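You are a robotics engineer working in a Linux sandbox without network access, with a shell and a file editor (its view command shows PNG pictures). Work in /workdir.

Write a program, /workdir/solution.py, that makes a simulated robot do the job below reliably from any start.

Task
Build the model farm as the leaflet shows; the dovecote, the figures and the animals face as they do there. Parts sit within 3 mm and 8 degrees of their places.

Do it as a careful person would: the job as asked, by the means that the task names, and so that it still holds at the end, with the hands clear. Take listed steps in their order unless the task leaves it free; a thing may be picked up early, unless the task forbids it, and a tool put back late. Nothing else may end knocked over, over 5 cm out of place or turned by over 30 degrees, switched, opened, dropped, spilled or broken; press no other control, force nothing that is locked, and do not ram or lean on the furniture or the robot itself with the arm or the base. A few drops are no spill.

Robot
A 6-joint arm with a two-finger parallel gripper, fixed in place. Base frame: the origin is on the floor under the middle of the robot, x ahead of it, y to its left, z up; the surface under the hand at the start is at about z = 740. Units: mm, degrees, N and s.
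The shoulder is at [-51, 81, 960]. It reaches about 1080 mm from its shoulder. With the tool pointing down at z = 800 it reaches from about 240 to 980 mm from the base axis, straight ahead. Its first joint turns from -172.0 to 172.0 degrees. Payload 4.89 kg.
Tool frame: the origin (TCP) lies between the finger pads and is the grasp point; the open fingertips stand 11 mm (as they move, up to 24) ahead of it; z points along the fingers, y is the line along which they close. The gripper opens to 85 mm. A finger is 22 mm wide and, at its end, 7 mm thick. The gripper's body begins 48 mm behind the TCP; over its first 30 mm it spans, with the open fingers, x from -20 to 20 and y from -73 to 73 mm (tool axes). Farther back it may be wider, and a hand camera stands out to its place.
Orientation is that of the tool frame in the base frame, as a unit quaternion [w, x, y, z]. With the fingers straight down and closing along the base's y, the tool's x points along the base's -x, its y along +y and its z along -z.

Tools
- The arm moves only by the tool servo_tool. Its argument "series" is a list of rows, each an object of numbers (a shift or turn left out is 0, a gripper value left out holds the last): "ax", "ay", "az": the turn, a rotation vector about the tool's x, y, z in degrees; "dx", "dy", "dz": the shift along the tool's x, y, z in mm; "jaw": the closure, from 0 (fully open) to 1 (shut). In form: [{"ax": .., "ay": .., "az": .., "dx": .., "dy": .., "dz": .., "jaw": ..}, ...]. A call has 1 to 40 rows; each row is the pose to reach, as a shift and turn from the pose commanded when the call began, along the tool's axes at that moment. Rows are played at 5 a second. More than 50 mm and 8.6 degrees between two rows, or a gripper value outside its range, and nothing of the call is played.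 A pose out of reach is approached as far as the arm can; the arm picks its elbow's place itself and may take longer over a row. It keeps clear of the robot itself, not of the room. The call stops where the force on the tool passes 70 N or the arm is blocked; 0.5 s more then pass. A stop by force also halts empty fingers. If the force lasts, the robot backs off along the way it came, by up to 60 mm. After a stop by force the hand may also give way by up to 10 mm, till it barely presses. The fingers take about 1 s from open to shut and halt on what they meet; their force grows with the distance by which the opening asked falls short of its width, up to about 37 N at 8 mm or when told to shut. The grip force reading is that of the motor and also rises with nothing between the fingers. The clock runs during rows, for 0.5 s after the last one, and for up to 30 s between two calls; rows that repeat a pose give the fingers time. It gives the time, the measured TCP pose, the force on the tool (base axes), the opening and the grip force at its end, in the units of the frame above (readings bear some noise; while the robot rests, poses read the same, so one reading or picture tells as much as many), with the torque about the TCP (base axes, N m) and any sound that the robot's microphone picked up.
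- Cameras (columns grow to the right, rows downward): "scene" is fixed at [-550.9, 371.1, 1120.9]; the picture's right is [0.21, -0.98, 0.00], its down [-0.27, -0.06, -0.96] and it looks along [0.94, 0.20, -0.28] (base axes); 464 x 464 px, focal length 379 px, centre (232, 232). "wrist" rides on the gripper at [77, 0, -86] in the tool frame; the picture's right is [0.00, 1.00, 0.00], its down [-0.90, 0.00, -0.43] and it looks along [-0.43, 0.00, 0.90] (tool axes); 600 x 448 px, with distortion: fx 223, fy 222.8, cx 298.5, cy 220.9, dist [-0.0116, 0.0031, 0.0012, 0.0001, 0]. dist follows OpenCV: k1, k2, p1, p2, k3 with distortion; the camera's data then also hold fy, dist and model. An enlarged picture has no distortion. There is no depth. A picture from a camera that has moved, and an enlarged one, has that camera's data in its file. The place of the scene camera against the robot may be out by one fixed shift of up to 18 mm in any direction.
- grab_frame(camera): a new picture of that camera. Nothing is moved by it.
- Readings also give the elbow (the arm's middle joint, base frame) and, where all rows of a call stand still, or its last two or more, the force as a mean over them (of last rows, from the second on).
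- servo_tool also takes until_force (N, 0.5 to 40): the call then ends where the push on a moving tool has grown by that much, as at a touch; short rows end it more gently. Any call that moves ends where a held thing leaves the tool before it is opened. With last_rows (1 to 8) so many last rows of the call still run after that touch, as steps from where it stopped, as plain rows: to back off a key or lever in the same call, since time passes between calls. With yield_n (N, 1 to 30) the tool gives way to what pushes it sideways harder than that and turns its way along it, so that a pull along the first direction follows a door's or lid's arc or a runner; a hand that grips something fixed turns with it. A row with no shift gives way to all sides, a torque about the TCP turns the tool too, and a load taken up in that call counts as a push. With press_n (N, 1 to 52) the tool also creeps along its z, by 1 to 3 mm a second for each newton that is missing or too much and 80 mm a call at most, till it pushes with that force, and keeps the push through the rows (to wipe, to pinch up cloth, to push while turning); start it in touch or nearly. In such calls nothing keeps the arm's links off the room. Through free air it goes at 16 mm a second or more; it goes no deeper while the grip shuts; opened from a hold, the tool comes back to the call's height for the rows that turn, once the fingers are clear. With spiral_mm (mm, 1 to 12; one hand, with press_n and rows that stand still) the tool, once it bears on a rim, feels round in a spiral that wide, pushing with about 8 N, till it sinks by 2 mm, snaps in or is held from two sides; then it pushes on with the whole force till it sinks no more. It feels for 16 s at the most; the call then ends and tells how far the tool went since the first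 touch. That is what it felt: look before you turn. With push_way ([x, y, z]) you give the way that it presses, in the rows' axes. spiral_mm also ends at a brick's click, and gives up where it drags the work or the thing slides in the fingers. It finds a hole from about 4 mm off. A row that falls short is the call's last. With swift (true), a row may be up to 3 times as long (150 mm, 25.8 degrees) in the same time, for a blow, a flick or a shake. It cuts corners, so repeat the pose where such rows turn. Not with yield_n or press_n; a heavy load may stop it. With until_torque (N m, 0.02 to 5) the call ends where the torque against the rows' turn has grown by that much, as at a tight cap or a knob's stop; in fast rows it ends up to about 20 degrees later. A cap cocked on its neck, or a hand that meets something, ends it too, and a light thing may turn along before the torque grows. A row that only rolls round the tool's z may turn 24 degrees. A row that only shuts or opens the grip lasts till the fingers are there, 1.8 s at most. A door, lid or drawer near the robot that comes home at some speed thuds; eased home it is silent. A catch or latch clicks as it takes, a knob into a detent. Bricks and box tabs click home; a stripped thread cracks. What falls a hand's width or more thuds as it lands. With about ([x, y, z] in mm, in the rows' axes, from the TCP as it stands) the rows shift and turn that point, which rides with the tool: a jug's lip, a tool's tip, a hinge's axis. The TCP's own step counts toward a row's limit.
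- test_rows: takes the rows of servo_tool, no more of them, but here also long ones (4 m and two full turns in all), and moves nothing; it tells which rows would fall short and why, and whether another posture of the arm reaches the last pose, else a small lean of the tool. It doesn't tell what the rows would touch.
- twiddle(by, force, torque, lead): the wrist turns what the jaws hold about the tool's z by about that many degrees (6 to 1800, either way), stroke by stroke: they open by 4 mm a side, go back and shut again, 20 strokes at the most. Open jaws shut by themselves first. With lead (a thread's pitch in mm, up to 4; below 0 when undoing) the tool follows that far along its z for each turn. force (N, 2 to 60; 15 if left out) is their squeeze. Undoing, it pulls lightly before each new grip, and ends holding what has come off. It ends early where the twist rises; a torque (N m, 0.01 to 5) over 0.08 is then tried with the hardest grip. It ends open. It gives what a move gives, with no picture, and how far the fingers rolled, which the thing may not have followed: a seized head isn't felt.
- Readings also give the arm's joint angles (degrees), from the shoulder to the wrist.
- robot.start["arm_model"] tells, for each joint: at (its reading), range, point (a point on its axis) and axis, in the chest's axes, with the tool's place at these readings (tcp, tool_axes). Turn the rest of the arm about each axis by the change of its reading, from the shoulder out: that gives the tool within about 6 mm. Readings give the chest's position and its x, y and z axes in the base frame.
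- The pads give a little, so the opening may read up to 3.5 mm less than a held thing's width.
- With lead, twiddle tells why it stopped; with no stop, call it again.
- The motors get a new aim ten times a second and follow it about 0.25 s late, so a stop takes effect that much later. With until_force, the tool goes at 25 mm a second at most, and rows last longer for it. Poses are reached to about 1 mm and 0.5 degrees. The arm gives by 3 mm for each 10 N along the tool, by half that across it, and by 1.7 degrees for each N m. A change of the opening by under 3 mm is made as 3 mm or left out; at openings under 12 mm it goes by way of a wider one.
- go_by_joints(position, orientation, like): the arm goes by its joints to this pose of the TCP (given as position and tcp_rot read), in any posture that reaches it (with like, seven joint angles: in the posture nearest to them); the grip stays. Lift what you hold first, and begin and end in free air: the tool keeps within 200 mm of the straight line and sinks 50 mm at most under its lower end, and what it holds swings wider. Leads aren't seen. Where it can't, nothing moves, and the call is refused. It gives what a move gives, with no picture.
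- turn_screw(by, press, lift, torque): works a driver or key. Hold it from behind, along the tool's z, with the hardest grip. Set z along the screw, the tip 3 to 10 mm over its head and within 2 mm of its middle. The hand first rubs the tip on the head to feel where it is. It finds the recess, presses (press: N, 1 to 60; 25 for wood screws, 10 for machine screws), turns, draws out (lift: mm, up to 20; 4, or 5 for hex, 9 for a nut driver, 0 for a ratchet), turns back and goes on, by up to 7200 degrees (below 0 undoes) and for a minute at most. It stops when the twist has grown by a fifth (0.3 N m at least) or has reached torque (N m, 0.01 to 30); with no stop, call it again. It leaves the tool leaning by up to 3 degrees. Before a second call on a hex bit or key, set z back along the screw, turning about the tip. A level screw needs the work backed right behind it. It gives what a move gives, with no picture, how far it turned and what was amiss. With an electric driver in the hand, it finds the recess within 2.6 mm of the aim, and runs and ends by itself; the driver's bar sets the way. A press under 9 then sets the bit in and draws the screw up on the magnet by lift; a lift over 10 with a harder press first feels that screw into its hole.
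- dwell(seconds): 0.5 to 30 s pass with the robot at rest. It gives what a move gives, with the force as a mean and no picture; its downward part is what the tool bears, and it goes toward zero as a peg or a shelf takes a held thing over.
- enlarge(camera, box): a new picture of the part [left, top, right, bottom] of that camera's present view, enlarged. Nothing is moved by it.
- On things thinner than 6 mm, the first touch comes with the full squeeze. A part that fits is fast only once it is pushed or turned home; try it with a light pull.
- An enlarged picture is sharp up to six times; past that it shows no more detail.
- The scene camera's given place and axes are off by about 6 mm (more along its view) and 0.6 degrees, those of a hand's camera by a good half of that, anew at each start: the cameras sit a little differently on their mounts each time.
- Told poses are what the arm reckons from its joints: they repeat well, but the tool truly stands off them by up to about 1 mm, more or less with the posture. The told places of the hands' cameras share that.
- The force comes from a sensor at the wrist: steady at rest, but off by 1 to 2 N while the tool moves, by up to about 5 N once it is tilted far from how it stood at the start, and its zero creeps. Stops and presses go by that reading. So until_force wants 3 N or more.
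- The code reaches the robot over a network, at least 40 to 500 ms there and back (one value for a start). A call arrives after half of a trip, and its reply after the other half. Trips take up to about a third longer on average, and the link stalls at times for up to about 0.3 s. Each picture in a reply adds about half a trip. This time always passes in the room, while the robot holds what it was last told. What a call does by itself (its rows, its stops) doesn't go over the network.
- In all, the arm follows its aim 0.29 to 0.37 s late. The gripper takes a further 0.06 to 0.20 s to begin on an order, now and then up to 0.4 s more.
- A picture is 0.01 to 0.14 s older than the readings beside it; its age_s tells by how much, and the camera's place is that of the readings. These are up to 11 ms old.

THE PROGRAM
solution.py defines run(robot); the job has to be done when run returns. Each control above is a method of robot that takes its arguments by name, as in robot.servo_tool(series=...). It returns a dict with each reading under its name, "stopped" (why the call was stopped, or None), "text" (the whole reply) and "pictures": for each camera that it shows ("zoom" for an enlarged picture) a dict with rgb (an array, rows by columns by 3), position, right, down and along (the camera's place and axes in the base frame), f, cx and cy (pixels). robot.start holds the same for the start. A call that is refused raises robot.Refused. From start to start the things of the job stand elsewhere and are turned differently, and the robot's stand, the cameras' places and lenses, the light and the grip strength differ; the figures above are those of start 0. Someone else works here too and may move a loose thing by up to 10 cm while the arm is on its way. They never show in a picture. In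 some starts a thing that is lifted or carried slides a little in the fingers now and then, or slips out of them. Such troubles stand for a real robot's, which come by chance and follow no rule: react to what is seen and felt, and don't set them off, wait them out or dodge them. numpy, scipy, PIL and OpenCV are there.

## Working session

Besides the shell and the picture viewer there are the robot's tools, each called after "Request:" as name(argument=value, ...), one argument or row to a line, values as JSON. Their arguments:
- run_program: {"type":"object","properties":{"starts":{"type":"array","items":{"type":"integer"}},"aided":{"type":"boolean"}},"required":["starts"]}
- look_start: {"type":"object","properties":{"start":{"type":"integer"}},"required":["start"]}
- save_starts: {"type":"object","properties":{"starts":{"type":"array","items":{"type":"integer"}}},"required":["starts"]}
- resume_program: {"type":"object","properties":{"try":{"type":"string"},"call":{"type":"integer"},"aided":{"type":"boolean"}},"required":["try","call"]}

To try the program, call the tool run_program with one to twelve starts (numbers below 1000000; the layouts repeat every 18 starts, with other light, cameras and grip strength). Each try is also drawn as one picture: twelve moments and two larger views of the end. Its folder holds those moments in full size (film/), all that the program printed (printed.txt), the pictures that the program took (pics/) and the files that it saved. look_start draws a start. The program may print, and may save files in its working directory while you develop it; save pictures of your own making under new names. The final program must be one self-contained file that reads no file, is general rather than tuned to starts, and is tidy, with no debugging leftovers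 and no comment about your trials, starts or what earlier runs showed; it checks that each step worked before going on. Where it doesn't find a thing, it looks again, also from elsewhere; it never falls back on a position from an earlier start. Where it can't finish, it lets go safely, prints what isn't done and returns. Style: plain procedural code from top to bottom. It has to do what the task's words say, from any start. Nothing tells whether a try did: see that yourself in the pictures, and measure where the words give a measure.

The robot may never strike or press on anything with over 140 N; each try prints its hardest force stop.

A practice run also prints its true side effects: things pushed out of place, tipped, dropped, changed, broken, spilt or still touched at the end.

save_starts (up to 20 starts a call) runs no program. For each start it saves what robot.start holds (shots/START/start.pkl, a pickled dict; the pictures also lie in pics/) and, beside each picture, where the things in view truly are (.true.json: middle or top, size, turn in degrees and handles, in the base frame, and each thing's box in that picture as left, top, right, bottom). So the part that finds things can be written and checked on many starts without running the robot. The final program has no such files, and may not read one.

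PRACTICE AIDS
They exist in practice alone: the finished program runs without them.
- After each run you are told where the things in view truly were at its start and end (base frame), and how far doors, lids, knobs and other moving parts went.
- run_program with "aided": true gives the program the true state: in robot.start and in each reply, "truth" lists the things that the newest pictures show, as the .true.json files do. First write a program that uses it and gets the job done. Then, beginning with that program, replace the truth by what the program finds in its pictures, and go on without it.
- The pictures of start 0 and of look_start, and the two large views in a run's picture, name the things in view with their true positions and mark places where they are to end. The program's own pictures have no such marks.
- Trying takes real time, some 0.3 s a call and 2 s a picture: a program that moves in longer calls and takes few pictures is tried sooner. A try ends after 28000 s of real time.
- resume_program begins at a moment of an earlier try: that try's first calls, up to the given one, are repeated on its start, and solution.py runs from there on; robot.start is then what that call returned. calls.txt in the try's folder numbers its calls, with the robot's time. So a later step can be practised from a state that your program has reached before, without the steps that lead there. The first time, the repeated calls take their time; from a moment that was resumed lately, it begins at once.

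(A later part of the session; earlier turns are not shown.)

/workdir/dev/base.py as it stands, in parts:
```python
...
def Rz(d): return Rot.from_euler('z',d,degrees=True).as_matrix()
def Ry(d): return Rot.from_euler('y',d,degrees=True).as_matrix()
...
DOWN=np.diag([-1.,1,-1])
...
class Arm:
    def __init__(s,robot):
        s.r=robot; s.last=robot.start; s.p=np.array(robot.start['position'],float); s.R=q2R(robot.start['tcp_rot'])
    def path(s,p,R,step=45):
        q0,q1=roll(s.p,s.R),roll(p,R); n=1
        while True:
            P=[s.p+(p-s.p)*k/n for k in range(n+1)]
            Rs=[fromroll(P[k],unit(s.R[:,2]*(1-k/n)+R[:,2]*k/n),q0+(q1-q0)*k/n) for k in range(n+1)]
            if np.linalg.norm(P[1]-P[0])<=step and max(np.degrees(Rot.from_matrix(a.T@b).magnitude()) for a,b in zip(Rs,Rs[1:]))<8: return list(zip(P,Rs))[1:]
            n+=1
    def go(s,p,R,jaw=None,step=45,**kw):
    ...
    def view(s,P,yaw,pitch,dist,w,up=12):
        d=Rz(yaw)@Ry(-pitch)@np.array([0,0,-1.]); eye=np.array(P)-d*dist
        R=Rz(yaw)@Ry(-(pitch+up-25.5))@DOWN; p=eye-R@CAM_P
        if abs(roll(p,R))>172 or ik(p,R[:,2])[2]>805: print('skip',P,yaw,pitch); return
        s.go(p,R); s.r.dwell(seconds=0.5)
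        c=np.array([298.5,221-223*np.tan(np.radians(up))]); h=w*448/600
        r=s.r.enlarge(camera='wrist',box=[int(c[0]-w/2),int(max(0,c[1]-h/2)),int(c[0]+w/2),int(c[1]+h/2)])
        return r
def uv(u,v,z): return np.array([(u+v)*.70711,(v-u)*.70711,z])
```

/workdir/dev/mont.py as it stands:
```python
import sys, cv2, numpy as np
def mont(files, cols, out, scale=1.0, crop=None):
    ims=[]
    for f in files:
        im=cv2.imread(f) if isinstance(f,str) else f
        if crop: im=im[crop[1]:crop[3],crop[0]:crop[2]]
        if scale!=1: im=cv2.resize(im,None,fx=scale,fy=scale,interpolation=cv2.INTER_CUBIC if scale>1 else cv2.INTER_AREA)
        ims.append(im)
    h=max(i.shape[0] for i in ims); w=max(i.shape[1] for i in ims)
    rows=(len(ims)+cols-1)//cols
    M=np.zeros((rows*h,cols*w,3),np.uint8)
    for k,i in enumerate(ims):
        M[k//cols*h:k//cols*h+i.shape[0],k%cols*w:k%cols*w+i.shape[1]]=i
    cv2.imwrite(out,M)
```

```bash
cd /workdir/dev; python3 -c "
from mont import *
import pickle
L=pickle.load(open('../runs/006_start3/log.pkl','rb'))
ims=[r['pictures']['zoom']['rgb'][::-1,::-1,::-1] for t,r in L]
mont(ims[:3]+[ims[3],ims[7],ims[9]],3,'m1.png');mont(ims[15:],3,'m2.png')"
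```

```text
(no output)
```

View /workdir/dev/m1.png

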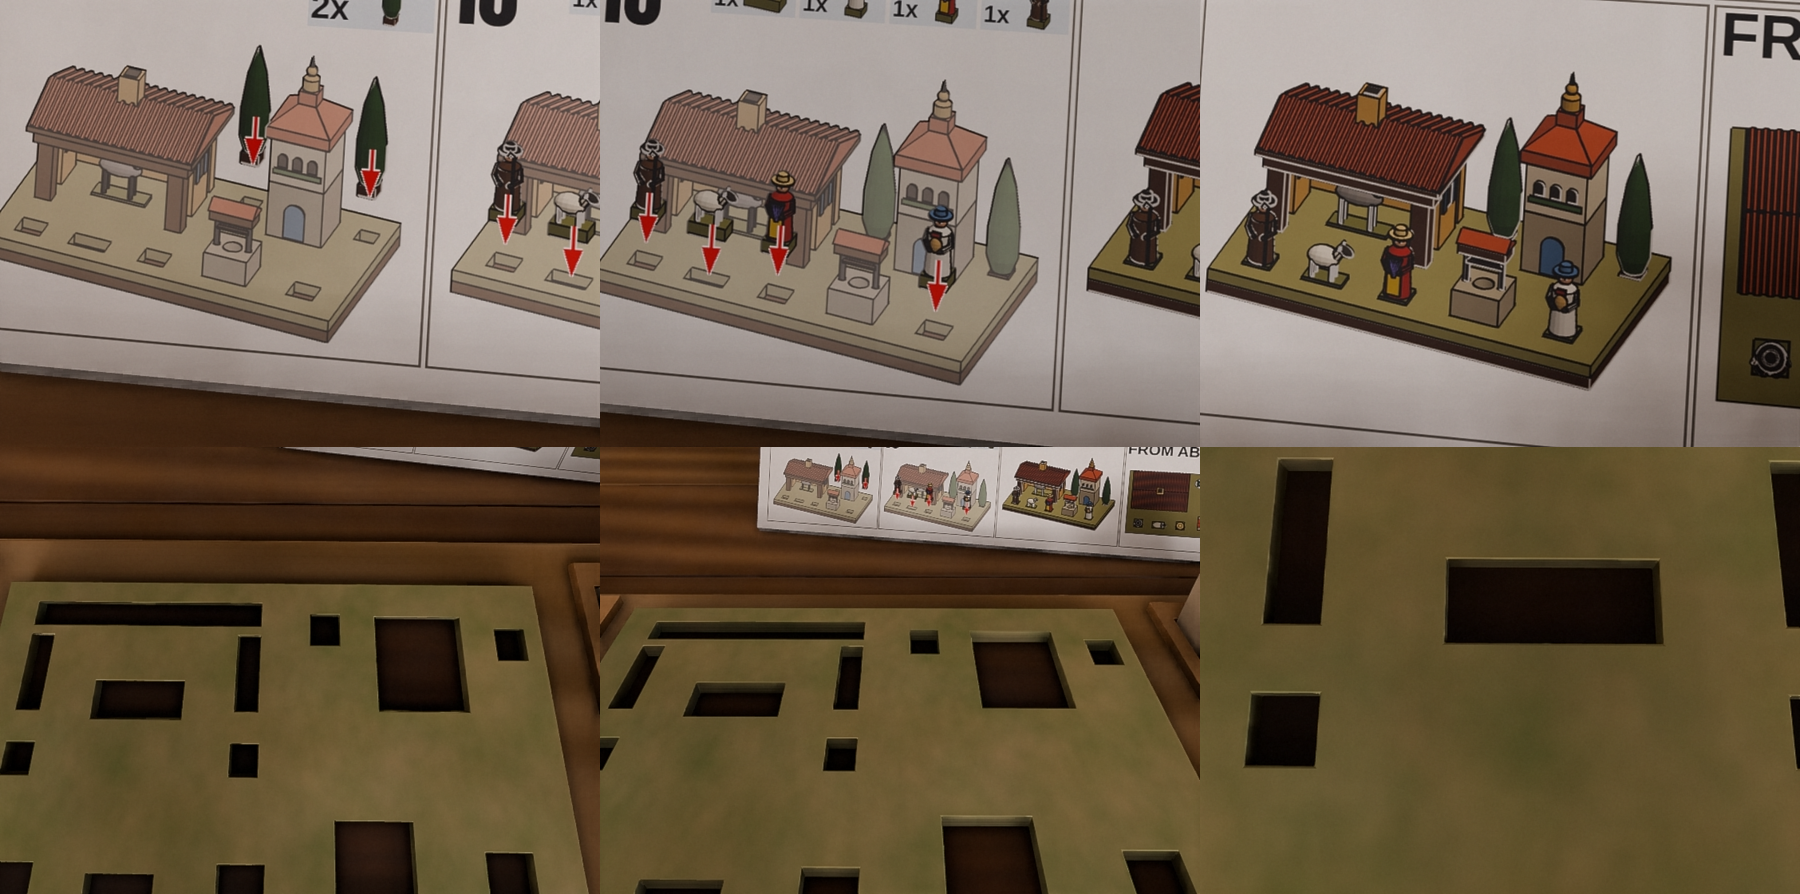

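View /workdir/dev/m2.png

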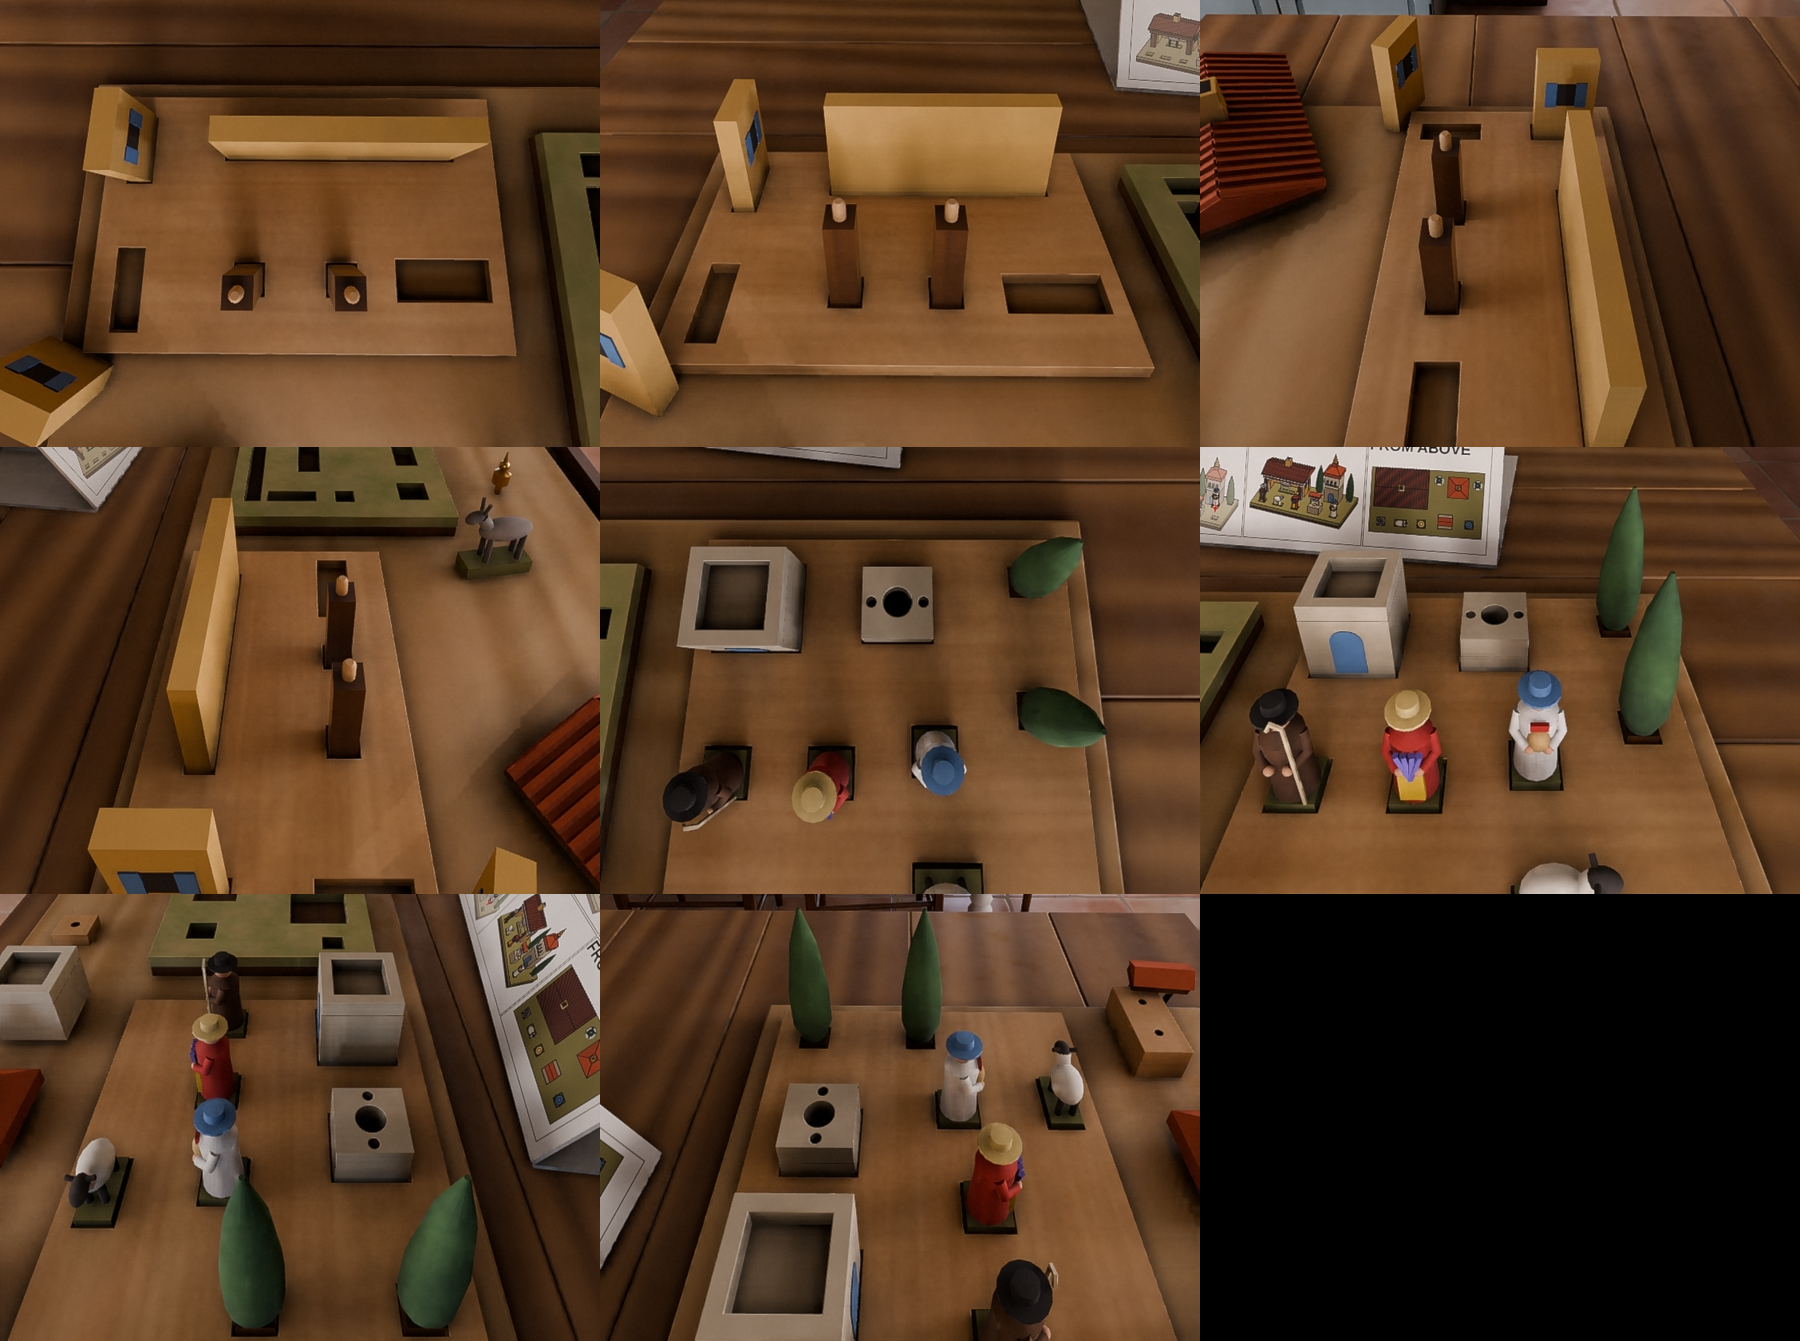

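```bash
cd /workdir/dev; cat > geo.py <<'E'
from base import *
W2B=Rz(-45)
class View:
    def __init__(s,pic,cal=np.zeros(7),F=None):
        s.pic=pic; s.rgb=pic['rgb']; s.set(cal)
    def set(s,cal):
        pic=s.pic
        R=np.array([pic['right'],pic['down'],pic['along']],float).T; U,_,Vt=np.linalg.svd(R); R=U@Vt
        s.p=W2B.T@(np.array(pic['position'])+R@cal[:3]); s.R=W2B.T@R@Rot.from_rotvec(cal[3:6],degrees=True).as_matrix()
        s.f=pic['f']*(1+cal[6]/100); s.c=np.array([pic['cx'],pic['cy']]); return s
    def proj(s,P):
        d=(np.asarray(P,float)-s.p)@s.R; return s.c+s.f*d[...,:2]/d[...,2:]
    def ray(s,x):
        x=(np.asarray(x,float)-s.c)/s.f; return np.concatenate([x,np.ones_like(x[...,:1])],-1)@s.R.T
    def onz(s,x,z):
        d=s.ray(x); return s.p+d*((z-s.p[2])/d[...,2:])
    def plane(s,o,a,b,ra,rb,k):
        A,B=np.meshgrid(np.arange(ra[0],ra[1],1/k),np.arange(rb[1],rb[0],-1/k))
        x=s.proj(np.array(o)+A[...,None]*np.array(a)+B[...,None]*np.array(b)).astype(np.float32)
        return cv2.remap(s.rgb,x[...,0],x[...,1],cv2.INTER_LINEAR)
def grid(im,ra,rb,k,step=10):
    im=np.ascontiguousarray(im[...,::-1]); ov=im.copy()
    for a in range(int(np.ceil(ra[0]/step))*step,int(ra[1]),step):
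        x=int(round((a-ra[0])*k)); cv2.line(ov,(x,0),(x,im.shape[0]),(255,255,0),1); cv2.putText(im,str(a),(x+1,10),0,.35,(255,255,255),1); cv2.putText(ov,str(a),(x+1,10),0,.35,(255,255,255),1)
    for b in range(int(np.ceil(rb[0]/step))*step,int(rb[1]),step):
        y=int(round((rb[1]-b)*k)); cv2.line(ov,(0,y),(im.shape[1],y),(255,255,0),1); cv2.putText(im,str(b),(0,y-1),0,.35,(255,255,255),1); cv2.putText(ov,str(b),(0,y-1),0,.35,(255,255,255),1)
    return cv2.addWeighted(im,.75,ov,.25,0)
E
python3 -c "
from geo import *
from mont import *
L=pickle.load(open('../runs/006_start3/log.pkl','rb'))
ims=[]
for i in (3,4,5,6):
    v=View(L[i][1]['pictures']['zoom']); ims.append(grid(v.plane((0,0,772),(1,0,0),(0,1,0),(-170,170),(570,790),2.6),(-170,170),(570,790),2.6,20))
mont(ims,2,'m1.png')"
```

```text
(no output)
```

View /workdir/dev/m1.png

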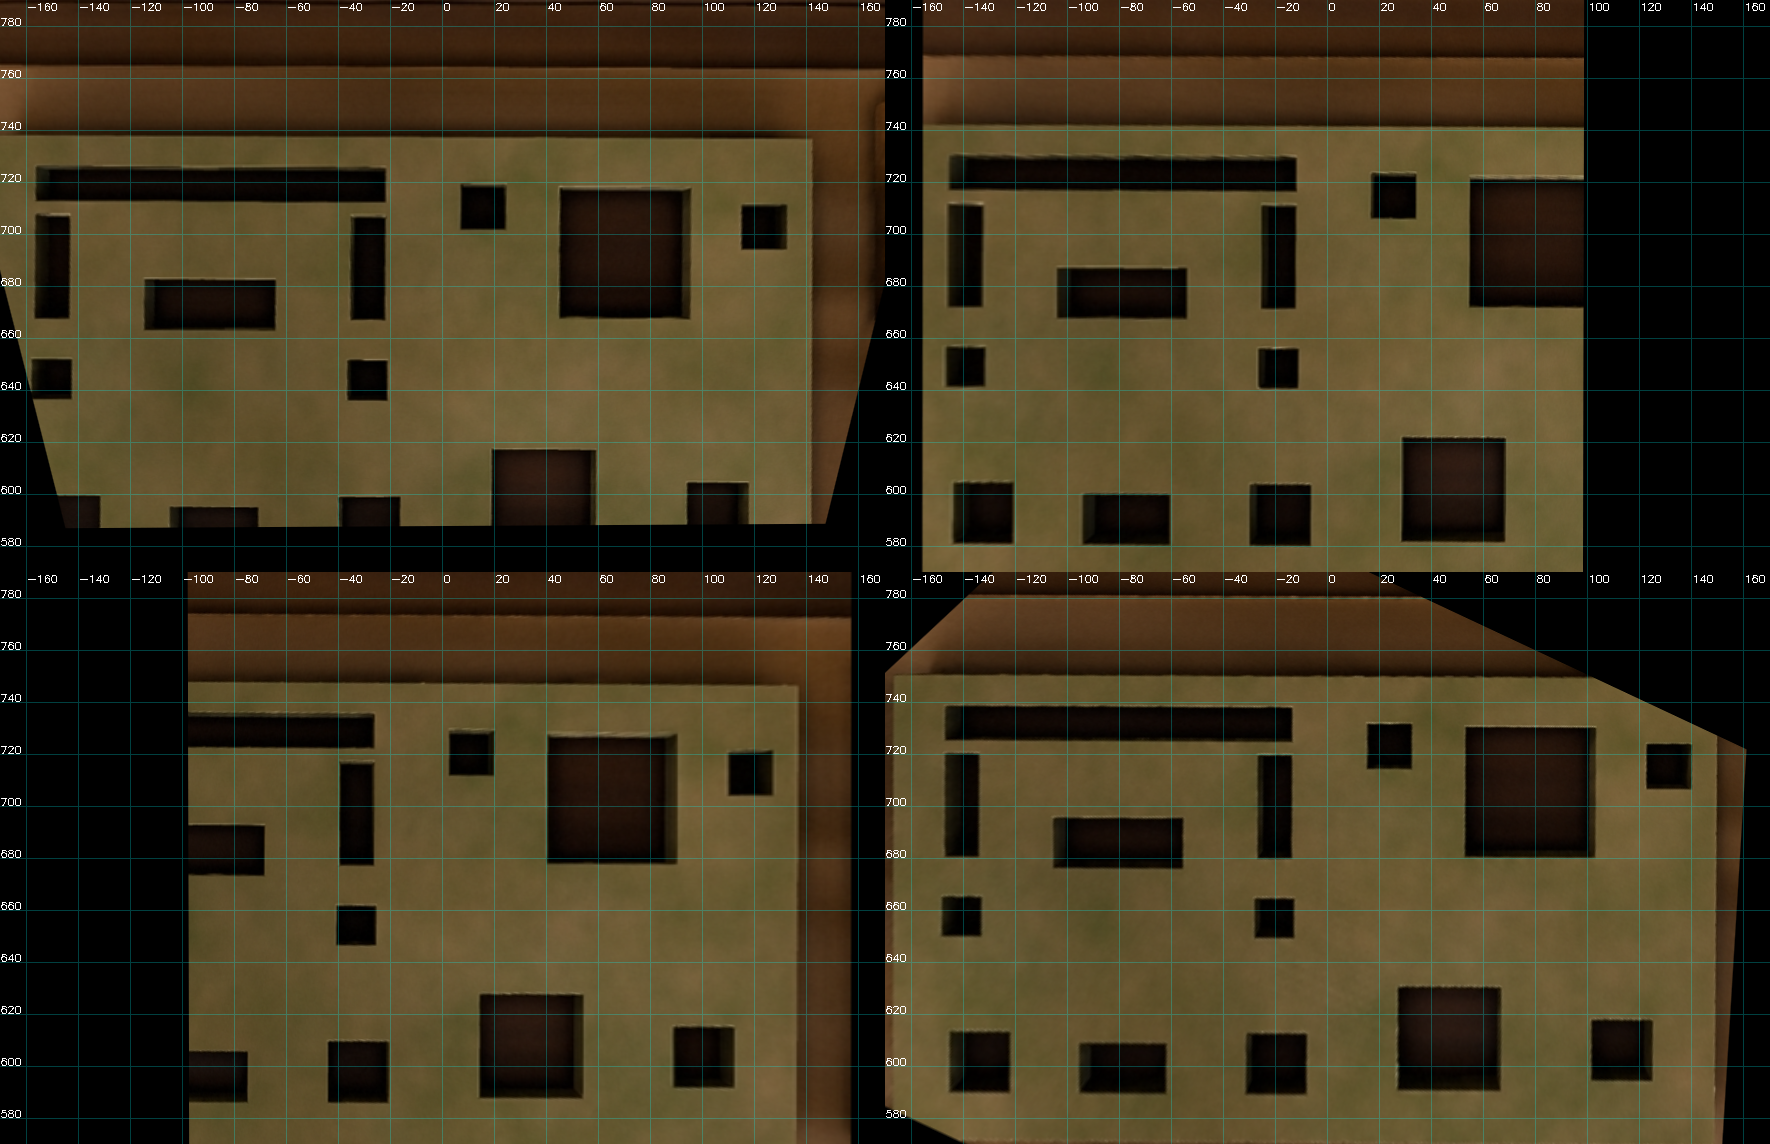

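```bash
cd /workdir/dev; cat > plate.py <<'E'
from geo import *
from scipy.optimize import least_squares
from scipy.ndimage import map_coordinates, gaussian_filter1d
L=pickle.load(open('../runs/006_start3/log.pkl','rb'))
V=[View(L[i][1]['pictures']['zoom']) for i in range(3,15)]
H=np.array([[-156,-22,712.5,725.5],[-156,-143,668,707],[-35,-22,667,706],[-114,-64,663,682],[-157.5,-142.5,636.5,652],[-36,-21,636,651.5],[7,24,702,719],[45,95,667.5,717.5],[115,132,694,711],[19,59,577,617],[-154,-131.5,576,599.5],[-104.5,-71,576,595],[-40,-16.5,576,599],[94,117.5,581,604.5]])+np.array([2.5,2.5,7,7])
cal=np.array([0,0,0,0,0,0,0.]); z=772
def pts(H,z):
    P=[];N=[];I=[]
    for i,h in enumerate(H):
        for j in range(4):
            a,b=(h[2],h[3]) if j<2 else (h[0],h[1])
            for t in np.linspace(.2,.8,5):
                s=a+(b-a)*t
                P.append((h[j],s,z) if j<2 else (s,h[j],z)); N.append([(-1,0,0),(1,0,0),(0,-1,0),(0,1,0)][j]); I.append(i*4+j)
    return np.array(P),np.array(N,float),np.array(I)
def unpack(x): return x[:7],x[7],x[8],x[9:].reshape(-1,4)
x=np.r_[cal,z,0,H.ravel()]
C=np.array([-10,655,0])
for it,rng in enumerate((10,7,4,2,1,1)):
    cal,z,yaw,H=unpack(x); P,N,I=pts(H,z); P=(P-C)@Rz(yaw).T+C; obs=[]
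    for k,v in enumerate(V):
        v.set(cal); g=v.rgb[...,1].astype(float)
        t=np.linspace(-rng,rng,81)
        X=v.proj(P[:,None]+N[:,None]*t[None,:,None]); ok=(X>2).all((1,2))&(X[...,0]<597).all(1)&(X[...,1]<444).all(1)
        if it>2: ok&=((v.p-P)*N).sum(1)>0
        pr=map_coordinates(g,[X[...,1],X[...,0]],order=3); d=gaussian_filter1d(pr,3 if it>2 else 2,axis=1,order=1,mode='nearest'); j=d.argmax(1); ok&=(j>0)&(j<80)
        obs.append((np.where(ok)[0],X[np.arange(len(P)),j][ok]))
    x0=x.copy()
    def res(x,dbg=False):
        cal,z,yaw,H=unpack(x); P,N,I=pts(H,z); r=[]
        for v,(idx,X) in zip(V,obs):
            Q=(v.set(cal).onz(X,z)-C)@Rz(yaw)+C; r.append(((Q-P[idx])*N[idx]).sum(1))
            if dbg: print('  ',len(idx),[round(float(np.median((r[-1]*N[idx,a])[N[idx,a]!=0])),2) for a in (0,1)],np.round(np.median(np.abs(r[-1])),2))
        return np.r_[np.concatenate(r),(x[9:]-x0[9:])*(.01 if it>1 else 3),cal[:3]/30,cal[3:6]/3,cal[6]]
    s=least_squares(res,x,loss='soft_l1',f_scale=.3); x=s.x; print(np.round(x[:9],2),np.median(abs(s.fun)))
res(x,True)
cal,z,yaw,H=unpack(x)
for h in H: print(np.round([(h[0]+h[1])/2,(h[2]+h[3])/2,h[1]-h[0],h[3]-h[2]],2))
np.save('cal3.npy',cal)
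E
python3 plate.py
```

```text
[-3.0800e+00  2.7500e+00  7.4100e+00 -3.0000e-01  1.4000e-01 -1.7000e-01
  1.5000e-01  7.7166e+02  0.0000e+00] 0.1753812384042135
[-2.9600e+00  2.5300e+00  7.9300e+00 -3.0000e-01  1.2000e-01 -1.9000e-01
  1.4000e-01  7.7167e+02 -0.0000e+00] 0.1393131751875245
[-3.110e+00  2.110e+00  9.800e+00 -2.600e-01  1.500e-01 -1.900e-01
  3.000e-02  7.718e+02 -5.000e-02] 0.09861223255430218
[-2.9900e+00  2.2600e+00  9.3200e+00 -2.3000e-01  1.3000e-01 -1.7000e-01
  2.4000e-01  7.7184e+02 -7.0000e-02] 0.07242934863164407
[-3.0300e+00  2.2200e+00  9.3100e+00 -2.4000e-01  1.3000e-01 -1.7000e-01
  2.4000e-01  7.7183e+02 -8.0000e-02] 0.07284641818429094
[-3.0300e+00  2.2200e+00  9.3100e+00 -2.4000e-01  1.3000e-01 -1.7000e-01
  2.4000e-01  7.7183e+02 -8.0000e-02] 0.07437475625383883
   112 [0.15, -0.12] 0.13
   100 [-0.0, -0.05] 0.05
   86 [0.07, 0.13] 0.1
   130 [-0.15, 0.07] 0.1
   92 [-0.12, -0.05] 0.07
   118 [0.07, -0.0] 0.07
   26 [-0.09, 0.07] 0.08
   13 [-0.3, -0.03] 0.05
   39 [-0.03, 0.07] 0.05
   23 [0.1, -0.03] 0.07
   22 [-0.05, 0.06] 0.05
   9 [0.02, nan] 0.02
[-84.24 725.09 130.87  12.96]
[-143.2   694.06   13.     39.07]
[-25.29 694.1   12.8   38.99]
[-84.22 680.04  48.88  19.05]
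[-143.08  652.1    14.89   14.93]
[-25.21 652.16  14.7   14.99]
[ 17.68 717.12  16.76  16.99]
[ 70.63 700.19  48.84  48.89]
[122.63 710.17  16.99  16.89]
[ 40.82 607.21  38.93  39.01]
[-136.04  597.29   22.96   22.93]
[-82.11 595.25  32.9   18.93]
[-24.19 597.26  22.58  22.96]
[105.68 603.32  22.99  22.8 ]
numpy/_core/fromnumeric.py:3860: RuntimeWarning: Mean of empty slice.
  return _methods._mean(a, axis=axis, dtype=dtype,
numpy/_core/_methods.py:144: RuntimeWarning: invalid value encountered in scalar divide
  ret = ret.dtype.type(ret / rcount)
```

```bash
cd /workdir; cat > solution.py <<'E'
import sys; sys.path.insert(0,'/workdir/dev')
from base import *
def run(robot):
    A=Arm(robot); log=[]
    def V(tag,P,yaw,pitch,dist,w,up=10):
        r=A.view(uv(*P),yaw+45,pitch,dist,w,up)
        if r: log.append((tag,r))
    def S(tag,P,w):
        pic=robot.start['pictures']['scene']; d=np.array(P)-pic['position']; z=d@pic['along']
        c=np.array([232+pic['f']*(d@pic['right'])/z,232+pic['f']*(d@pic['down'])/z]); h=w*pic['f']/z/2; c=np.clip(c,h,464-h)
        r=robot.dwell(seconds=0.5); r['pictures']=robot.enlarge(camera='scene',box=[int(c[0]-h),int(c[1]-h),int(c[0]+h),int(c[1]+h)])['pictures']; log.append((tag,r))
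    if abs(robot.start['position'][0]-522.6)<1:
        V('above',(240,835,785),0,55,240,100)
        V('short',(-425,624,790),70+90,55,280,110); V('short',(-425,624,790),70-90,55,280,110)
        V('post',(-335,665,795),0,55,260,100)
        for y,p in ((100,5),(10,60),(100,55)): V('donkey',(-204,551,780),y,p,230,100)
        for y,p in ((0,5),(28,65),(118,60)): V('roof',(-391,507,780),y,p,260,170,15)
        for y,p in ((0,5),(0,70)): V('finial',(-112,517,773),y,p,200,100)
        V('beam',(-84,425,750),0,50,250,160,15)
        for y,p in ((0,5),(0,75),(-70,60)): V('loft',(190,505,777),y,p,230,100)
        for y,p in ((0,5),(0,75)): V('droof',(275,500,777),y,p,230,100)
        for y,p in ((0,5),(0,60),(90,60)): V('canopy',(405,498,770),y,p,230,100)
        for y,p in ((0,5),(-20,45)): V('foot',(210,720,790),y,p,260,100)
        for y,p in ((0,5),(0,35)): V('well',(290,720,780),y,p,260,100)
        V('cyp',(365,665,810),60,60,300,120)
        for u,v in ((205,640),(255,640),(305,655)):
            for y,p in ((0,5),(0,55),(55,50)): V('fig',(u,v,790),y,p,280,100)
        for y,p in ((0,5),(0,55),(90,55)): V('sheep',(310,590,775),y,p,250,100)
        V('trayR',(290,640,775),0,0,330,260,15)
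        V('left',(-350,560,752),0,0,380,420,25); V('right',(300,540,752),0,0,380,420,25)
        pic=robot.start['pictures']['scene']
        P=uv(-100,600,900); d=P-pic['position']; h=np.degrees(np.arctan2(d[1],d[0])); el=np.degrees(np.arctan2(-d[2],np.hypot(d[0],d[1])))
        R=Rz(h)@Ry(el)@DOWN
        for jaw in (0,.4,.75,1):
            A.go(P,R,jaw=jaw); A.go(P,R,jaw=jaw); S('grip%g'%jaw,P-R[:,2]*50,200); log.append(('gripw',robot.grab_frame(camera='wrist')))
        A.go(P,R@Rz(-90),jaw=0); S('gripside',P-R[:,2]*80,300)
        A.go(uv(-391,507,900),Rz(-17)@DOWN,jaw=.5); A.go(uv(-391,507,800),Rz(-17)@DOWN)
        print(A.go(A.p,A.R,jaw=1)['text']); log.append(('held',robot.grab_frame(camera='wrist')))
        print(A.go(uv(-391,507,1000),A.R)['text']); 
        A.go(uv(-250,560,1000),Rz(h)@Ry(70)@DOWN); S('under',A.p,240); log.append(('held',robot.grab_frame(camera='wrist')))
        A.go(uv(-250,560,1000),Rz(h)@Ry(45)@DOWN@Rz(-70)); S('under',A.p,240);log.append(('held',robot.grab_frame(camera='wrist')))
    else:
        for yaw,pitch in ((0,0),(90,10),(-90,10),(155,15),(0,35)): V('plate',(40,555,772),yaw,pitch,280,330,22)
        V('above',(290,735,785),0,55,260,140)
        for y,p in ((0,5),(30,40)): V('beam',(-81,316,746),y,p,220,160,15)
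        for y,p in ((0,5),(26,60),(116,60),(-64,55)): V('canopy',(452,343,763),y,p,200,100)
        V('blocks',(400,400,770),0,10,260,200,15);V('blocks',(400,400,770),0,50,260,200,15)
    pickle.dump(log,open('log.pkl','wb'))
E
```

```text
(no output)
```

Request:
run_program(
  starts=[3,16],
)

```text
start 3: the program ran to its end; ended at 200 s after 156 calls; force stops 1, the hardest at 70 N; side effects: none; picture: runs/007_start3/film.png
truly, at the start (base frame, mm): long barn wall middle [318.0, 721.0, 789.0], turned -45.0 degrees; short barn wall middle [237.0, 803.0, 789.0], turned -45.0 degrees; short barn wall middle [141.0, 742.0, 789.0], turned 25.0 degrees; barn post middle [233.0, 707.0, 788.0], turned -45.0 degrees; barn post middle [269.0, 672.0, 788.0], turned -45.0 degrees; clay donkey middle [245.0, 534.0, 780.0], turned 55.0 degrees; barn beam middle [241.0, 360.0, 749.0], turned 133.0 degrees; barn roof middle [82.0, 635.0, 779.0], turned -17.0 degrees; dovecote foot middle [658.0, 361.0, 782.0], turned -45.0 degrees; dovecote loft middle [491.0, 223.0, 777.0], turned -45.0 degrees; dovecote roof middle [548.0, 159.0, 775.0], turned -45.0 degrees; brass finial middle [286.0, 445.0, 773.0], turned 47.0 degrees; model cypress middle [778.0, 262.0, 807.0], turned -45.0 degrees; model cypress middle [728.0, 212.0, 807.0], turned -45.0 degrees; model well middle [714.0, 304.0, 768.0], turned -45.0 degrees; well canopy middle [639.0, 66.0, 768.0], turned -141.0 degrees
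truly, at the end (base frame, mm): long barn wall middle [318.0, 721.0, 789.0], turned -45.0 degrees; short barn wall middle [237.0, 803.0, 789.0], turned -45.0 degrees; short barn wall middle [141.0, 742.0, 789.0], turned 25.0 degrees; barn post middle [233.0, 707.0, 788.0], turned -45.0 degrees; barn post middle [269.0, 672.0, 788.0], turned -45.0 degrees; clay donkey middle [245.0, 534.0, 780.0], turned 55.0 degrees; barn beam middle [241.0, 360.0, 749.0], turned 133.0 degrees; barn roof middle [81.0, 630.0, 779.0], turned -17.0 degrees; dovecote foot middle [658.0, 361.0, 782.0], turned -45.0 degrees; dovecote loft middle [491.0, 223.0, 777.0], turned -45.0 degrees; dovecote roof middle [548.0, 159.0, 775.0], turned -45.0 degrees; brass finial middle [286.0, 445.0, 773.0], turned 46.0 degrees; model cypress middle [778.0, 262.0, 807.0], turned -45.0 degrees; model cypress middle [728.0, 212.0, 807.0], turned -45.0 degrees; model well middle [714.0, 304.0, 768.0], turned -45.0 degrees; well canopy middle [639.0, 66.0, 768.0], turned -141.0 degrees
skip [140.71489 741.75839 790.     ] 205 55
stopped stopped in row 3: the force on the tool passed its limit at 70 N (the readings are from after the stop); the commanded pose is now the measured one
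t: 188.3
position: [107.6, 697.0, 789.1]
tcp_rot: [0.087, 0.109, 0.99, 0.004]
contact_force: [0.2, -0.5, 0.9]
mean force: [0.09, -0.69, 1.42]
ft_torque: [0.04, 0.05, 0.01]
grip_width: 0.0
finger_force: 32.5
joint angles: [78.5, 42.1, 0.0, 87.6, 131.1, 99.9, 90.9]
elbow: [110.0, 281.1, 1274.9]
joints allow a turn about the tool's z of: [80.0, -260.0]
chest position: [0.1, 0.0, 959.9]
chest axes: [[1.0, 0.0, 0.0], [0.0, 1.0, 0.0], [0.0, 0.0, 1.0]]
stops so far: 1, the hardest at 70 N
t: 190.9
position: [79.5, 633.7, 1000.0]
tcp_rot: [0.087, 0.109, 0.99, 0.004]
contact_force: [-0.3, 0.0, 0.1]
ft_torque: [-0.03, -0.04, -0.01]
grip_width: 0.0
finger_force: 32.3
joint angles: [79.9, 20.6, 0.0, 87.4, 109.2, 100.0, 92.3]
elbow: [79.1, 149.0, 1358.1]
joints allow a turn about the tool's z of: [80.0, -260.0]
chest position: [0.1, 0.0, 959.9]
chest axes: [[1.0, 0.0, 0.0], [0.0, 1.0, 0.0], [0.0, 0.0, 1.0]]
stops so far: 1, the hardest at 70 N

start 16: the program ran to its end; ended at 65 s after 42 calls; force stops 0; side effects: none; picture: runs/007_start16/film.png
truly, at the start (base frame, mm): long barn wall middle [283.0, 615.0, 789.0], turned -45.0 degrees; short barn wall middle [201.0, 697.0, 789.0], turned -45.0 degrees; short barn wall middle [78.0, 613.0, 789.0], turned -125.0 degrees; barn post middle [198.0, 601.0, 788.0], turned -45.0 degrees; barn post middle [233.0, 566.0, 788.0], turned -45.0 degrees; clay donkey middle [274.0, 525.0, 780.0], turned -45.0 degrees; barn beam middle [166.0, 281.0, 746.0], turned 137.0 degrees; barn roof middle [179.0, 468.0, 779.0], turned -148.0 degrees; dovecote foot middle [622.0, 255.0, 782.0], turned -45.0 degrees; dovecote loft middle [456.0, 117.0, 777.0], turned -45.0 degrees; dovecote roof middle [513.0, 53.0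, 775.0], turned -45.0 degrees; brass finial middle [361.0, 232.0, 773.0], turned 150.0 degrees; model cypress middle [742.0, 156.0, 807.0], turned -45.0 degrees; model cypress middle [693.0, 106.0, 807.0], turned -45.0 degrees; model well middle [679.0, 198.0, 768.0], turned -45.0 degrees; well canopy middle [562.0, -77.0, 763.0], turned -19.0 degrees
truly, at the end (base frame, mm): long barn wall middle [283.0, 615.0, 789.0], turned -45.0 degrees; short barn wall middle [201.0, 697.0, 789.0], turned -45.0 degrees; short barn wall middle [78.0, 613.0, 789.0], turned -125.0 degrees; barn post middle [198.0, 601.0, 788.0], turned -45.0 degrees; barn post middle [233.0, 566.0, 788.0], turned -45.0 degrees; clay donkey middle [274.0, 525.0, 780.0], turned -45.0 degrees; barn beam middle [166.0, 281.0, 746.0], turned 137.0 degrees; barn roof middle [179.0, 468.0, 779.0], turned -148.0 degrees; dovecote foot middle [622.0, 255.0, 782.0], turned -45.0 degrees; dovecote loft middle [456.0, 117.0, 777.0], turned -45.0 degrees; dovecote roof middle [513.0, 53.0, 775.0], turned -45.0 degrees; brass finial middle [361.0, 232.0, 773.0], turned 150.0 degrees; model cypress middle [742.0, 156.0, 807.0], turned -45.0 degrees; model cypress middle [693.0, 106.0, 807.0], turned -45.0 degrees; model well middle [679.0, 198.0, 768.0], turned -45.0 degrees; well canopy middle [562.0, -77.0, 763.0], turned -19.0 degrees
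skip [562.15245 -77.07499 763.     ] 161 60
```

```bash
cd /workdir; ls -l --time-style=full-iso runs/00[78]*/log.pkl runs/00[78]*/printed.txt; stat -c '%w %n' runs/00[78]* 
```

```text
-rw-r--r-- 1 agent agent 10477845 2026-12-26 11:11:23.215824606 +0000 runs/007_start16/log.pkl
-rw-r--r-- 1 agent agent       44 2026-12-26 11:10:52.411823307 +0000 runs/007_start16/printed.txt
-rw-r--r-- 1 agent agent 42418796 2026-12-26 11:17:03.015838939 +0000 runs/007_start3/log.pkl
-rw-r--r-- 1 agent agent     1145 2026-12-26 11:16:32.279646732 +0000 runs/007_start3/printed.txt
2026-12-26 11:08:43.551817872 +0000 runs/007_start16
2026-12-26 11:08:45.619817959 +0000 runs/007_start3
```

```bash
cd /workdir/dev; python3 -c "
from geo import *
from mont import *
L=pickle.load(open('../runs/007_start3/log.pkl','rb'))
for i,(t,r) in enumerate(L):
    if 'position' in r and (i>40): print(i,t,r['position'],r['joint angles'],r['stopped'],r['grip_width'])
print([(i,t) for i,(t,r) in enumerate(L)])
g=lambda i:list(L[i][1]['pictures'].values())[0]['rgb']
ims=[g(i)[::-1,::-1,::-1] for i in range(len(L))]
mont(ims[:12],4,'m1.png',.75);mont(ims[12:24],4,'m2.png',.75);mont(ims[24:40],4,'m3.png',.75);mont([g(i)[...,::-1] for i in range(40,len(L))],4,'m4.png',.75)"; tail -22 ../runs/007_start3/calls.txt
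```

```text
42 grip0.4 [378.3, 577.7, 869.3] [45.1, 31.7, 0.0, 90.2, 116.6, 78.5, 57.4] None 51.2
44 grip0.75 [378.2, 577.7, 869.3] [45.1, 31.7, 0.0, 90.2, 116.6, 78.5, 57.4] None 21.1
46 grip1 [378.3, 577.7, 869.3] [45.1, 31.7, 0.0, 90.2, 116.6, 78.5, 57.4] None 0.0
48 gripside [378.3, 578.1, 869.4] [45.1, 31.7, 0.0, 90.2, 116.7, 78.4, -32.6] None 85.1
50 under [215.9, 570.6, 999.8] [41.0, 28.0, 0.0, 87.8, 60.8, 36.5, 28.7] None 0.0
52 under [216.5, 571.1, 999.7] [45.7, 19.3, 0.0, 93.1, 88.5, 51.0, -15.7] None 0.0
[(0, 'above'), (1, 'short'), (2, 'post'), (3, 'donkey'), (4, 'donkey'), (5, 'donkey'), (6, 'roof'), (7, 'roof'), (8, 'roof'), (9, 'finial'), (10, 'finial'), (11, 'beam'), (12, 'loft'), (13, 'loft'), (14, 'loft'), (15, 'droof'), (16, 'droof'), (17, 'canopy'), (18, 'canopy'), (19, 'canopy'), (20, 'foot'), (21, 'foot'), (22, 'well'), (23, 'well'), (24, 'cyp'), (25, 'fig'), (26, 'fig'), (27, 'fig'), (28, 'fig'), (29, 'fig'), (30, 'fig'), (31, 'fig'), (32, 'fig'), (33, 'fig'), (34, 'sheep'), (35, 'sheep'), (36, 'sheep'), (37, 'trayR'), (38, 'left'), (39, 'right'), (40, 'grip0'), (41, 'gripw'), (42, 'grip0.4'), (43, 'gripw'), (44, 'grip0.75'), (45, 'gripw'), (46, 'grip1'), (47, 'gripw'), (48, 'gripside'), (49, 'held'), (50, 'under'), (51, 'held'), (52, 'under'), (53, 'held')]
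135 174.9 s grab_frame
136 176.3 s servo_tool
137 177.1 s servo_tool
138 178.2 s dwell
139 178.2 s enlarge
140 178.3 s grab_frame
141 181.5 s servo_tool
142 182.5 s dwell
143 182.6 s enlarge
144 185.7 s servo_tool
145 186.8 s servo_tool
146 188.3 s servo_tool
147 188.3 s grab_frame
148 190.9 s servo_tool
149 194.8 s servo_tool
150 195.8 s dwell
151 195.9 s enlarge
152 196.0 s grab_frame
153 198.7 s servo_tool
154 199.8 s dwell
155 199.9 s enlarge
156 200.0 s grab_frame
```

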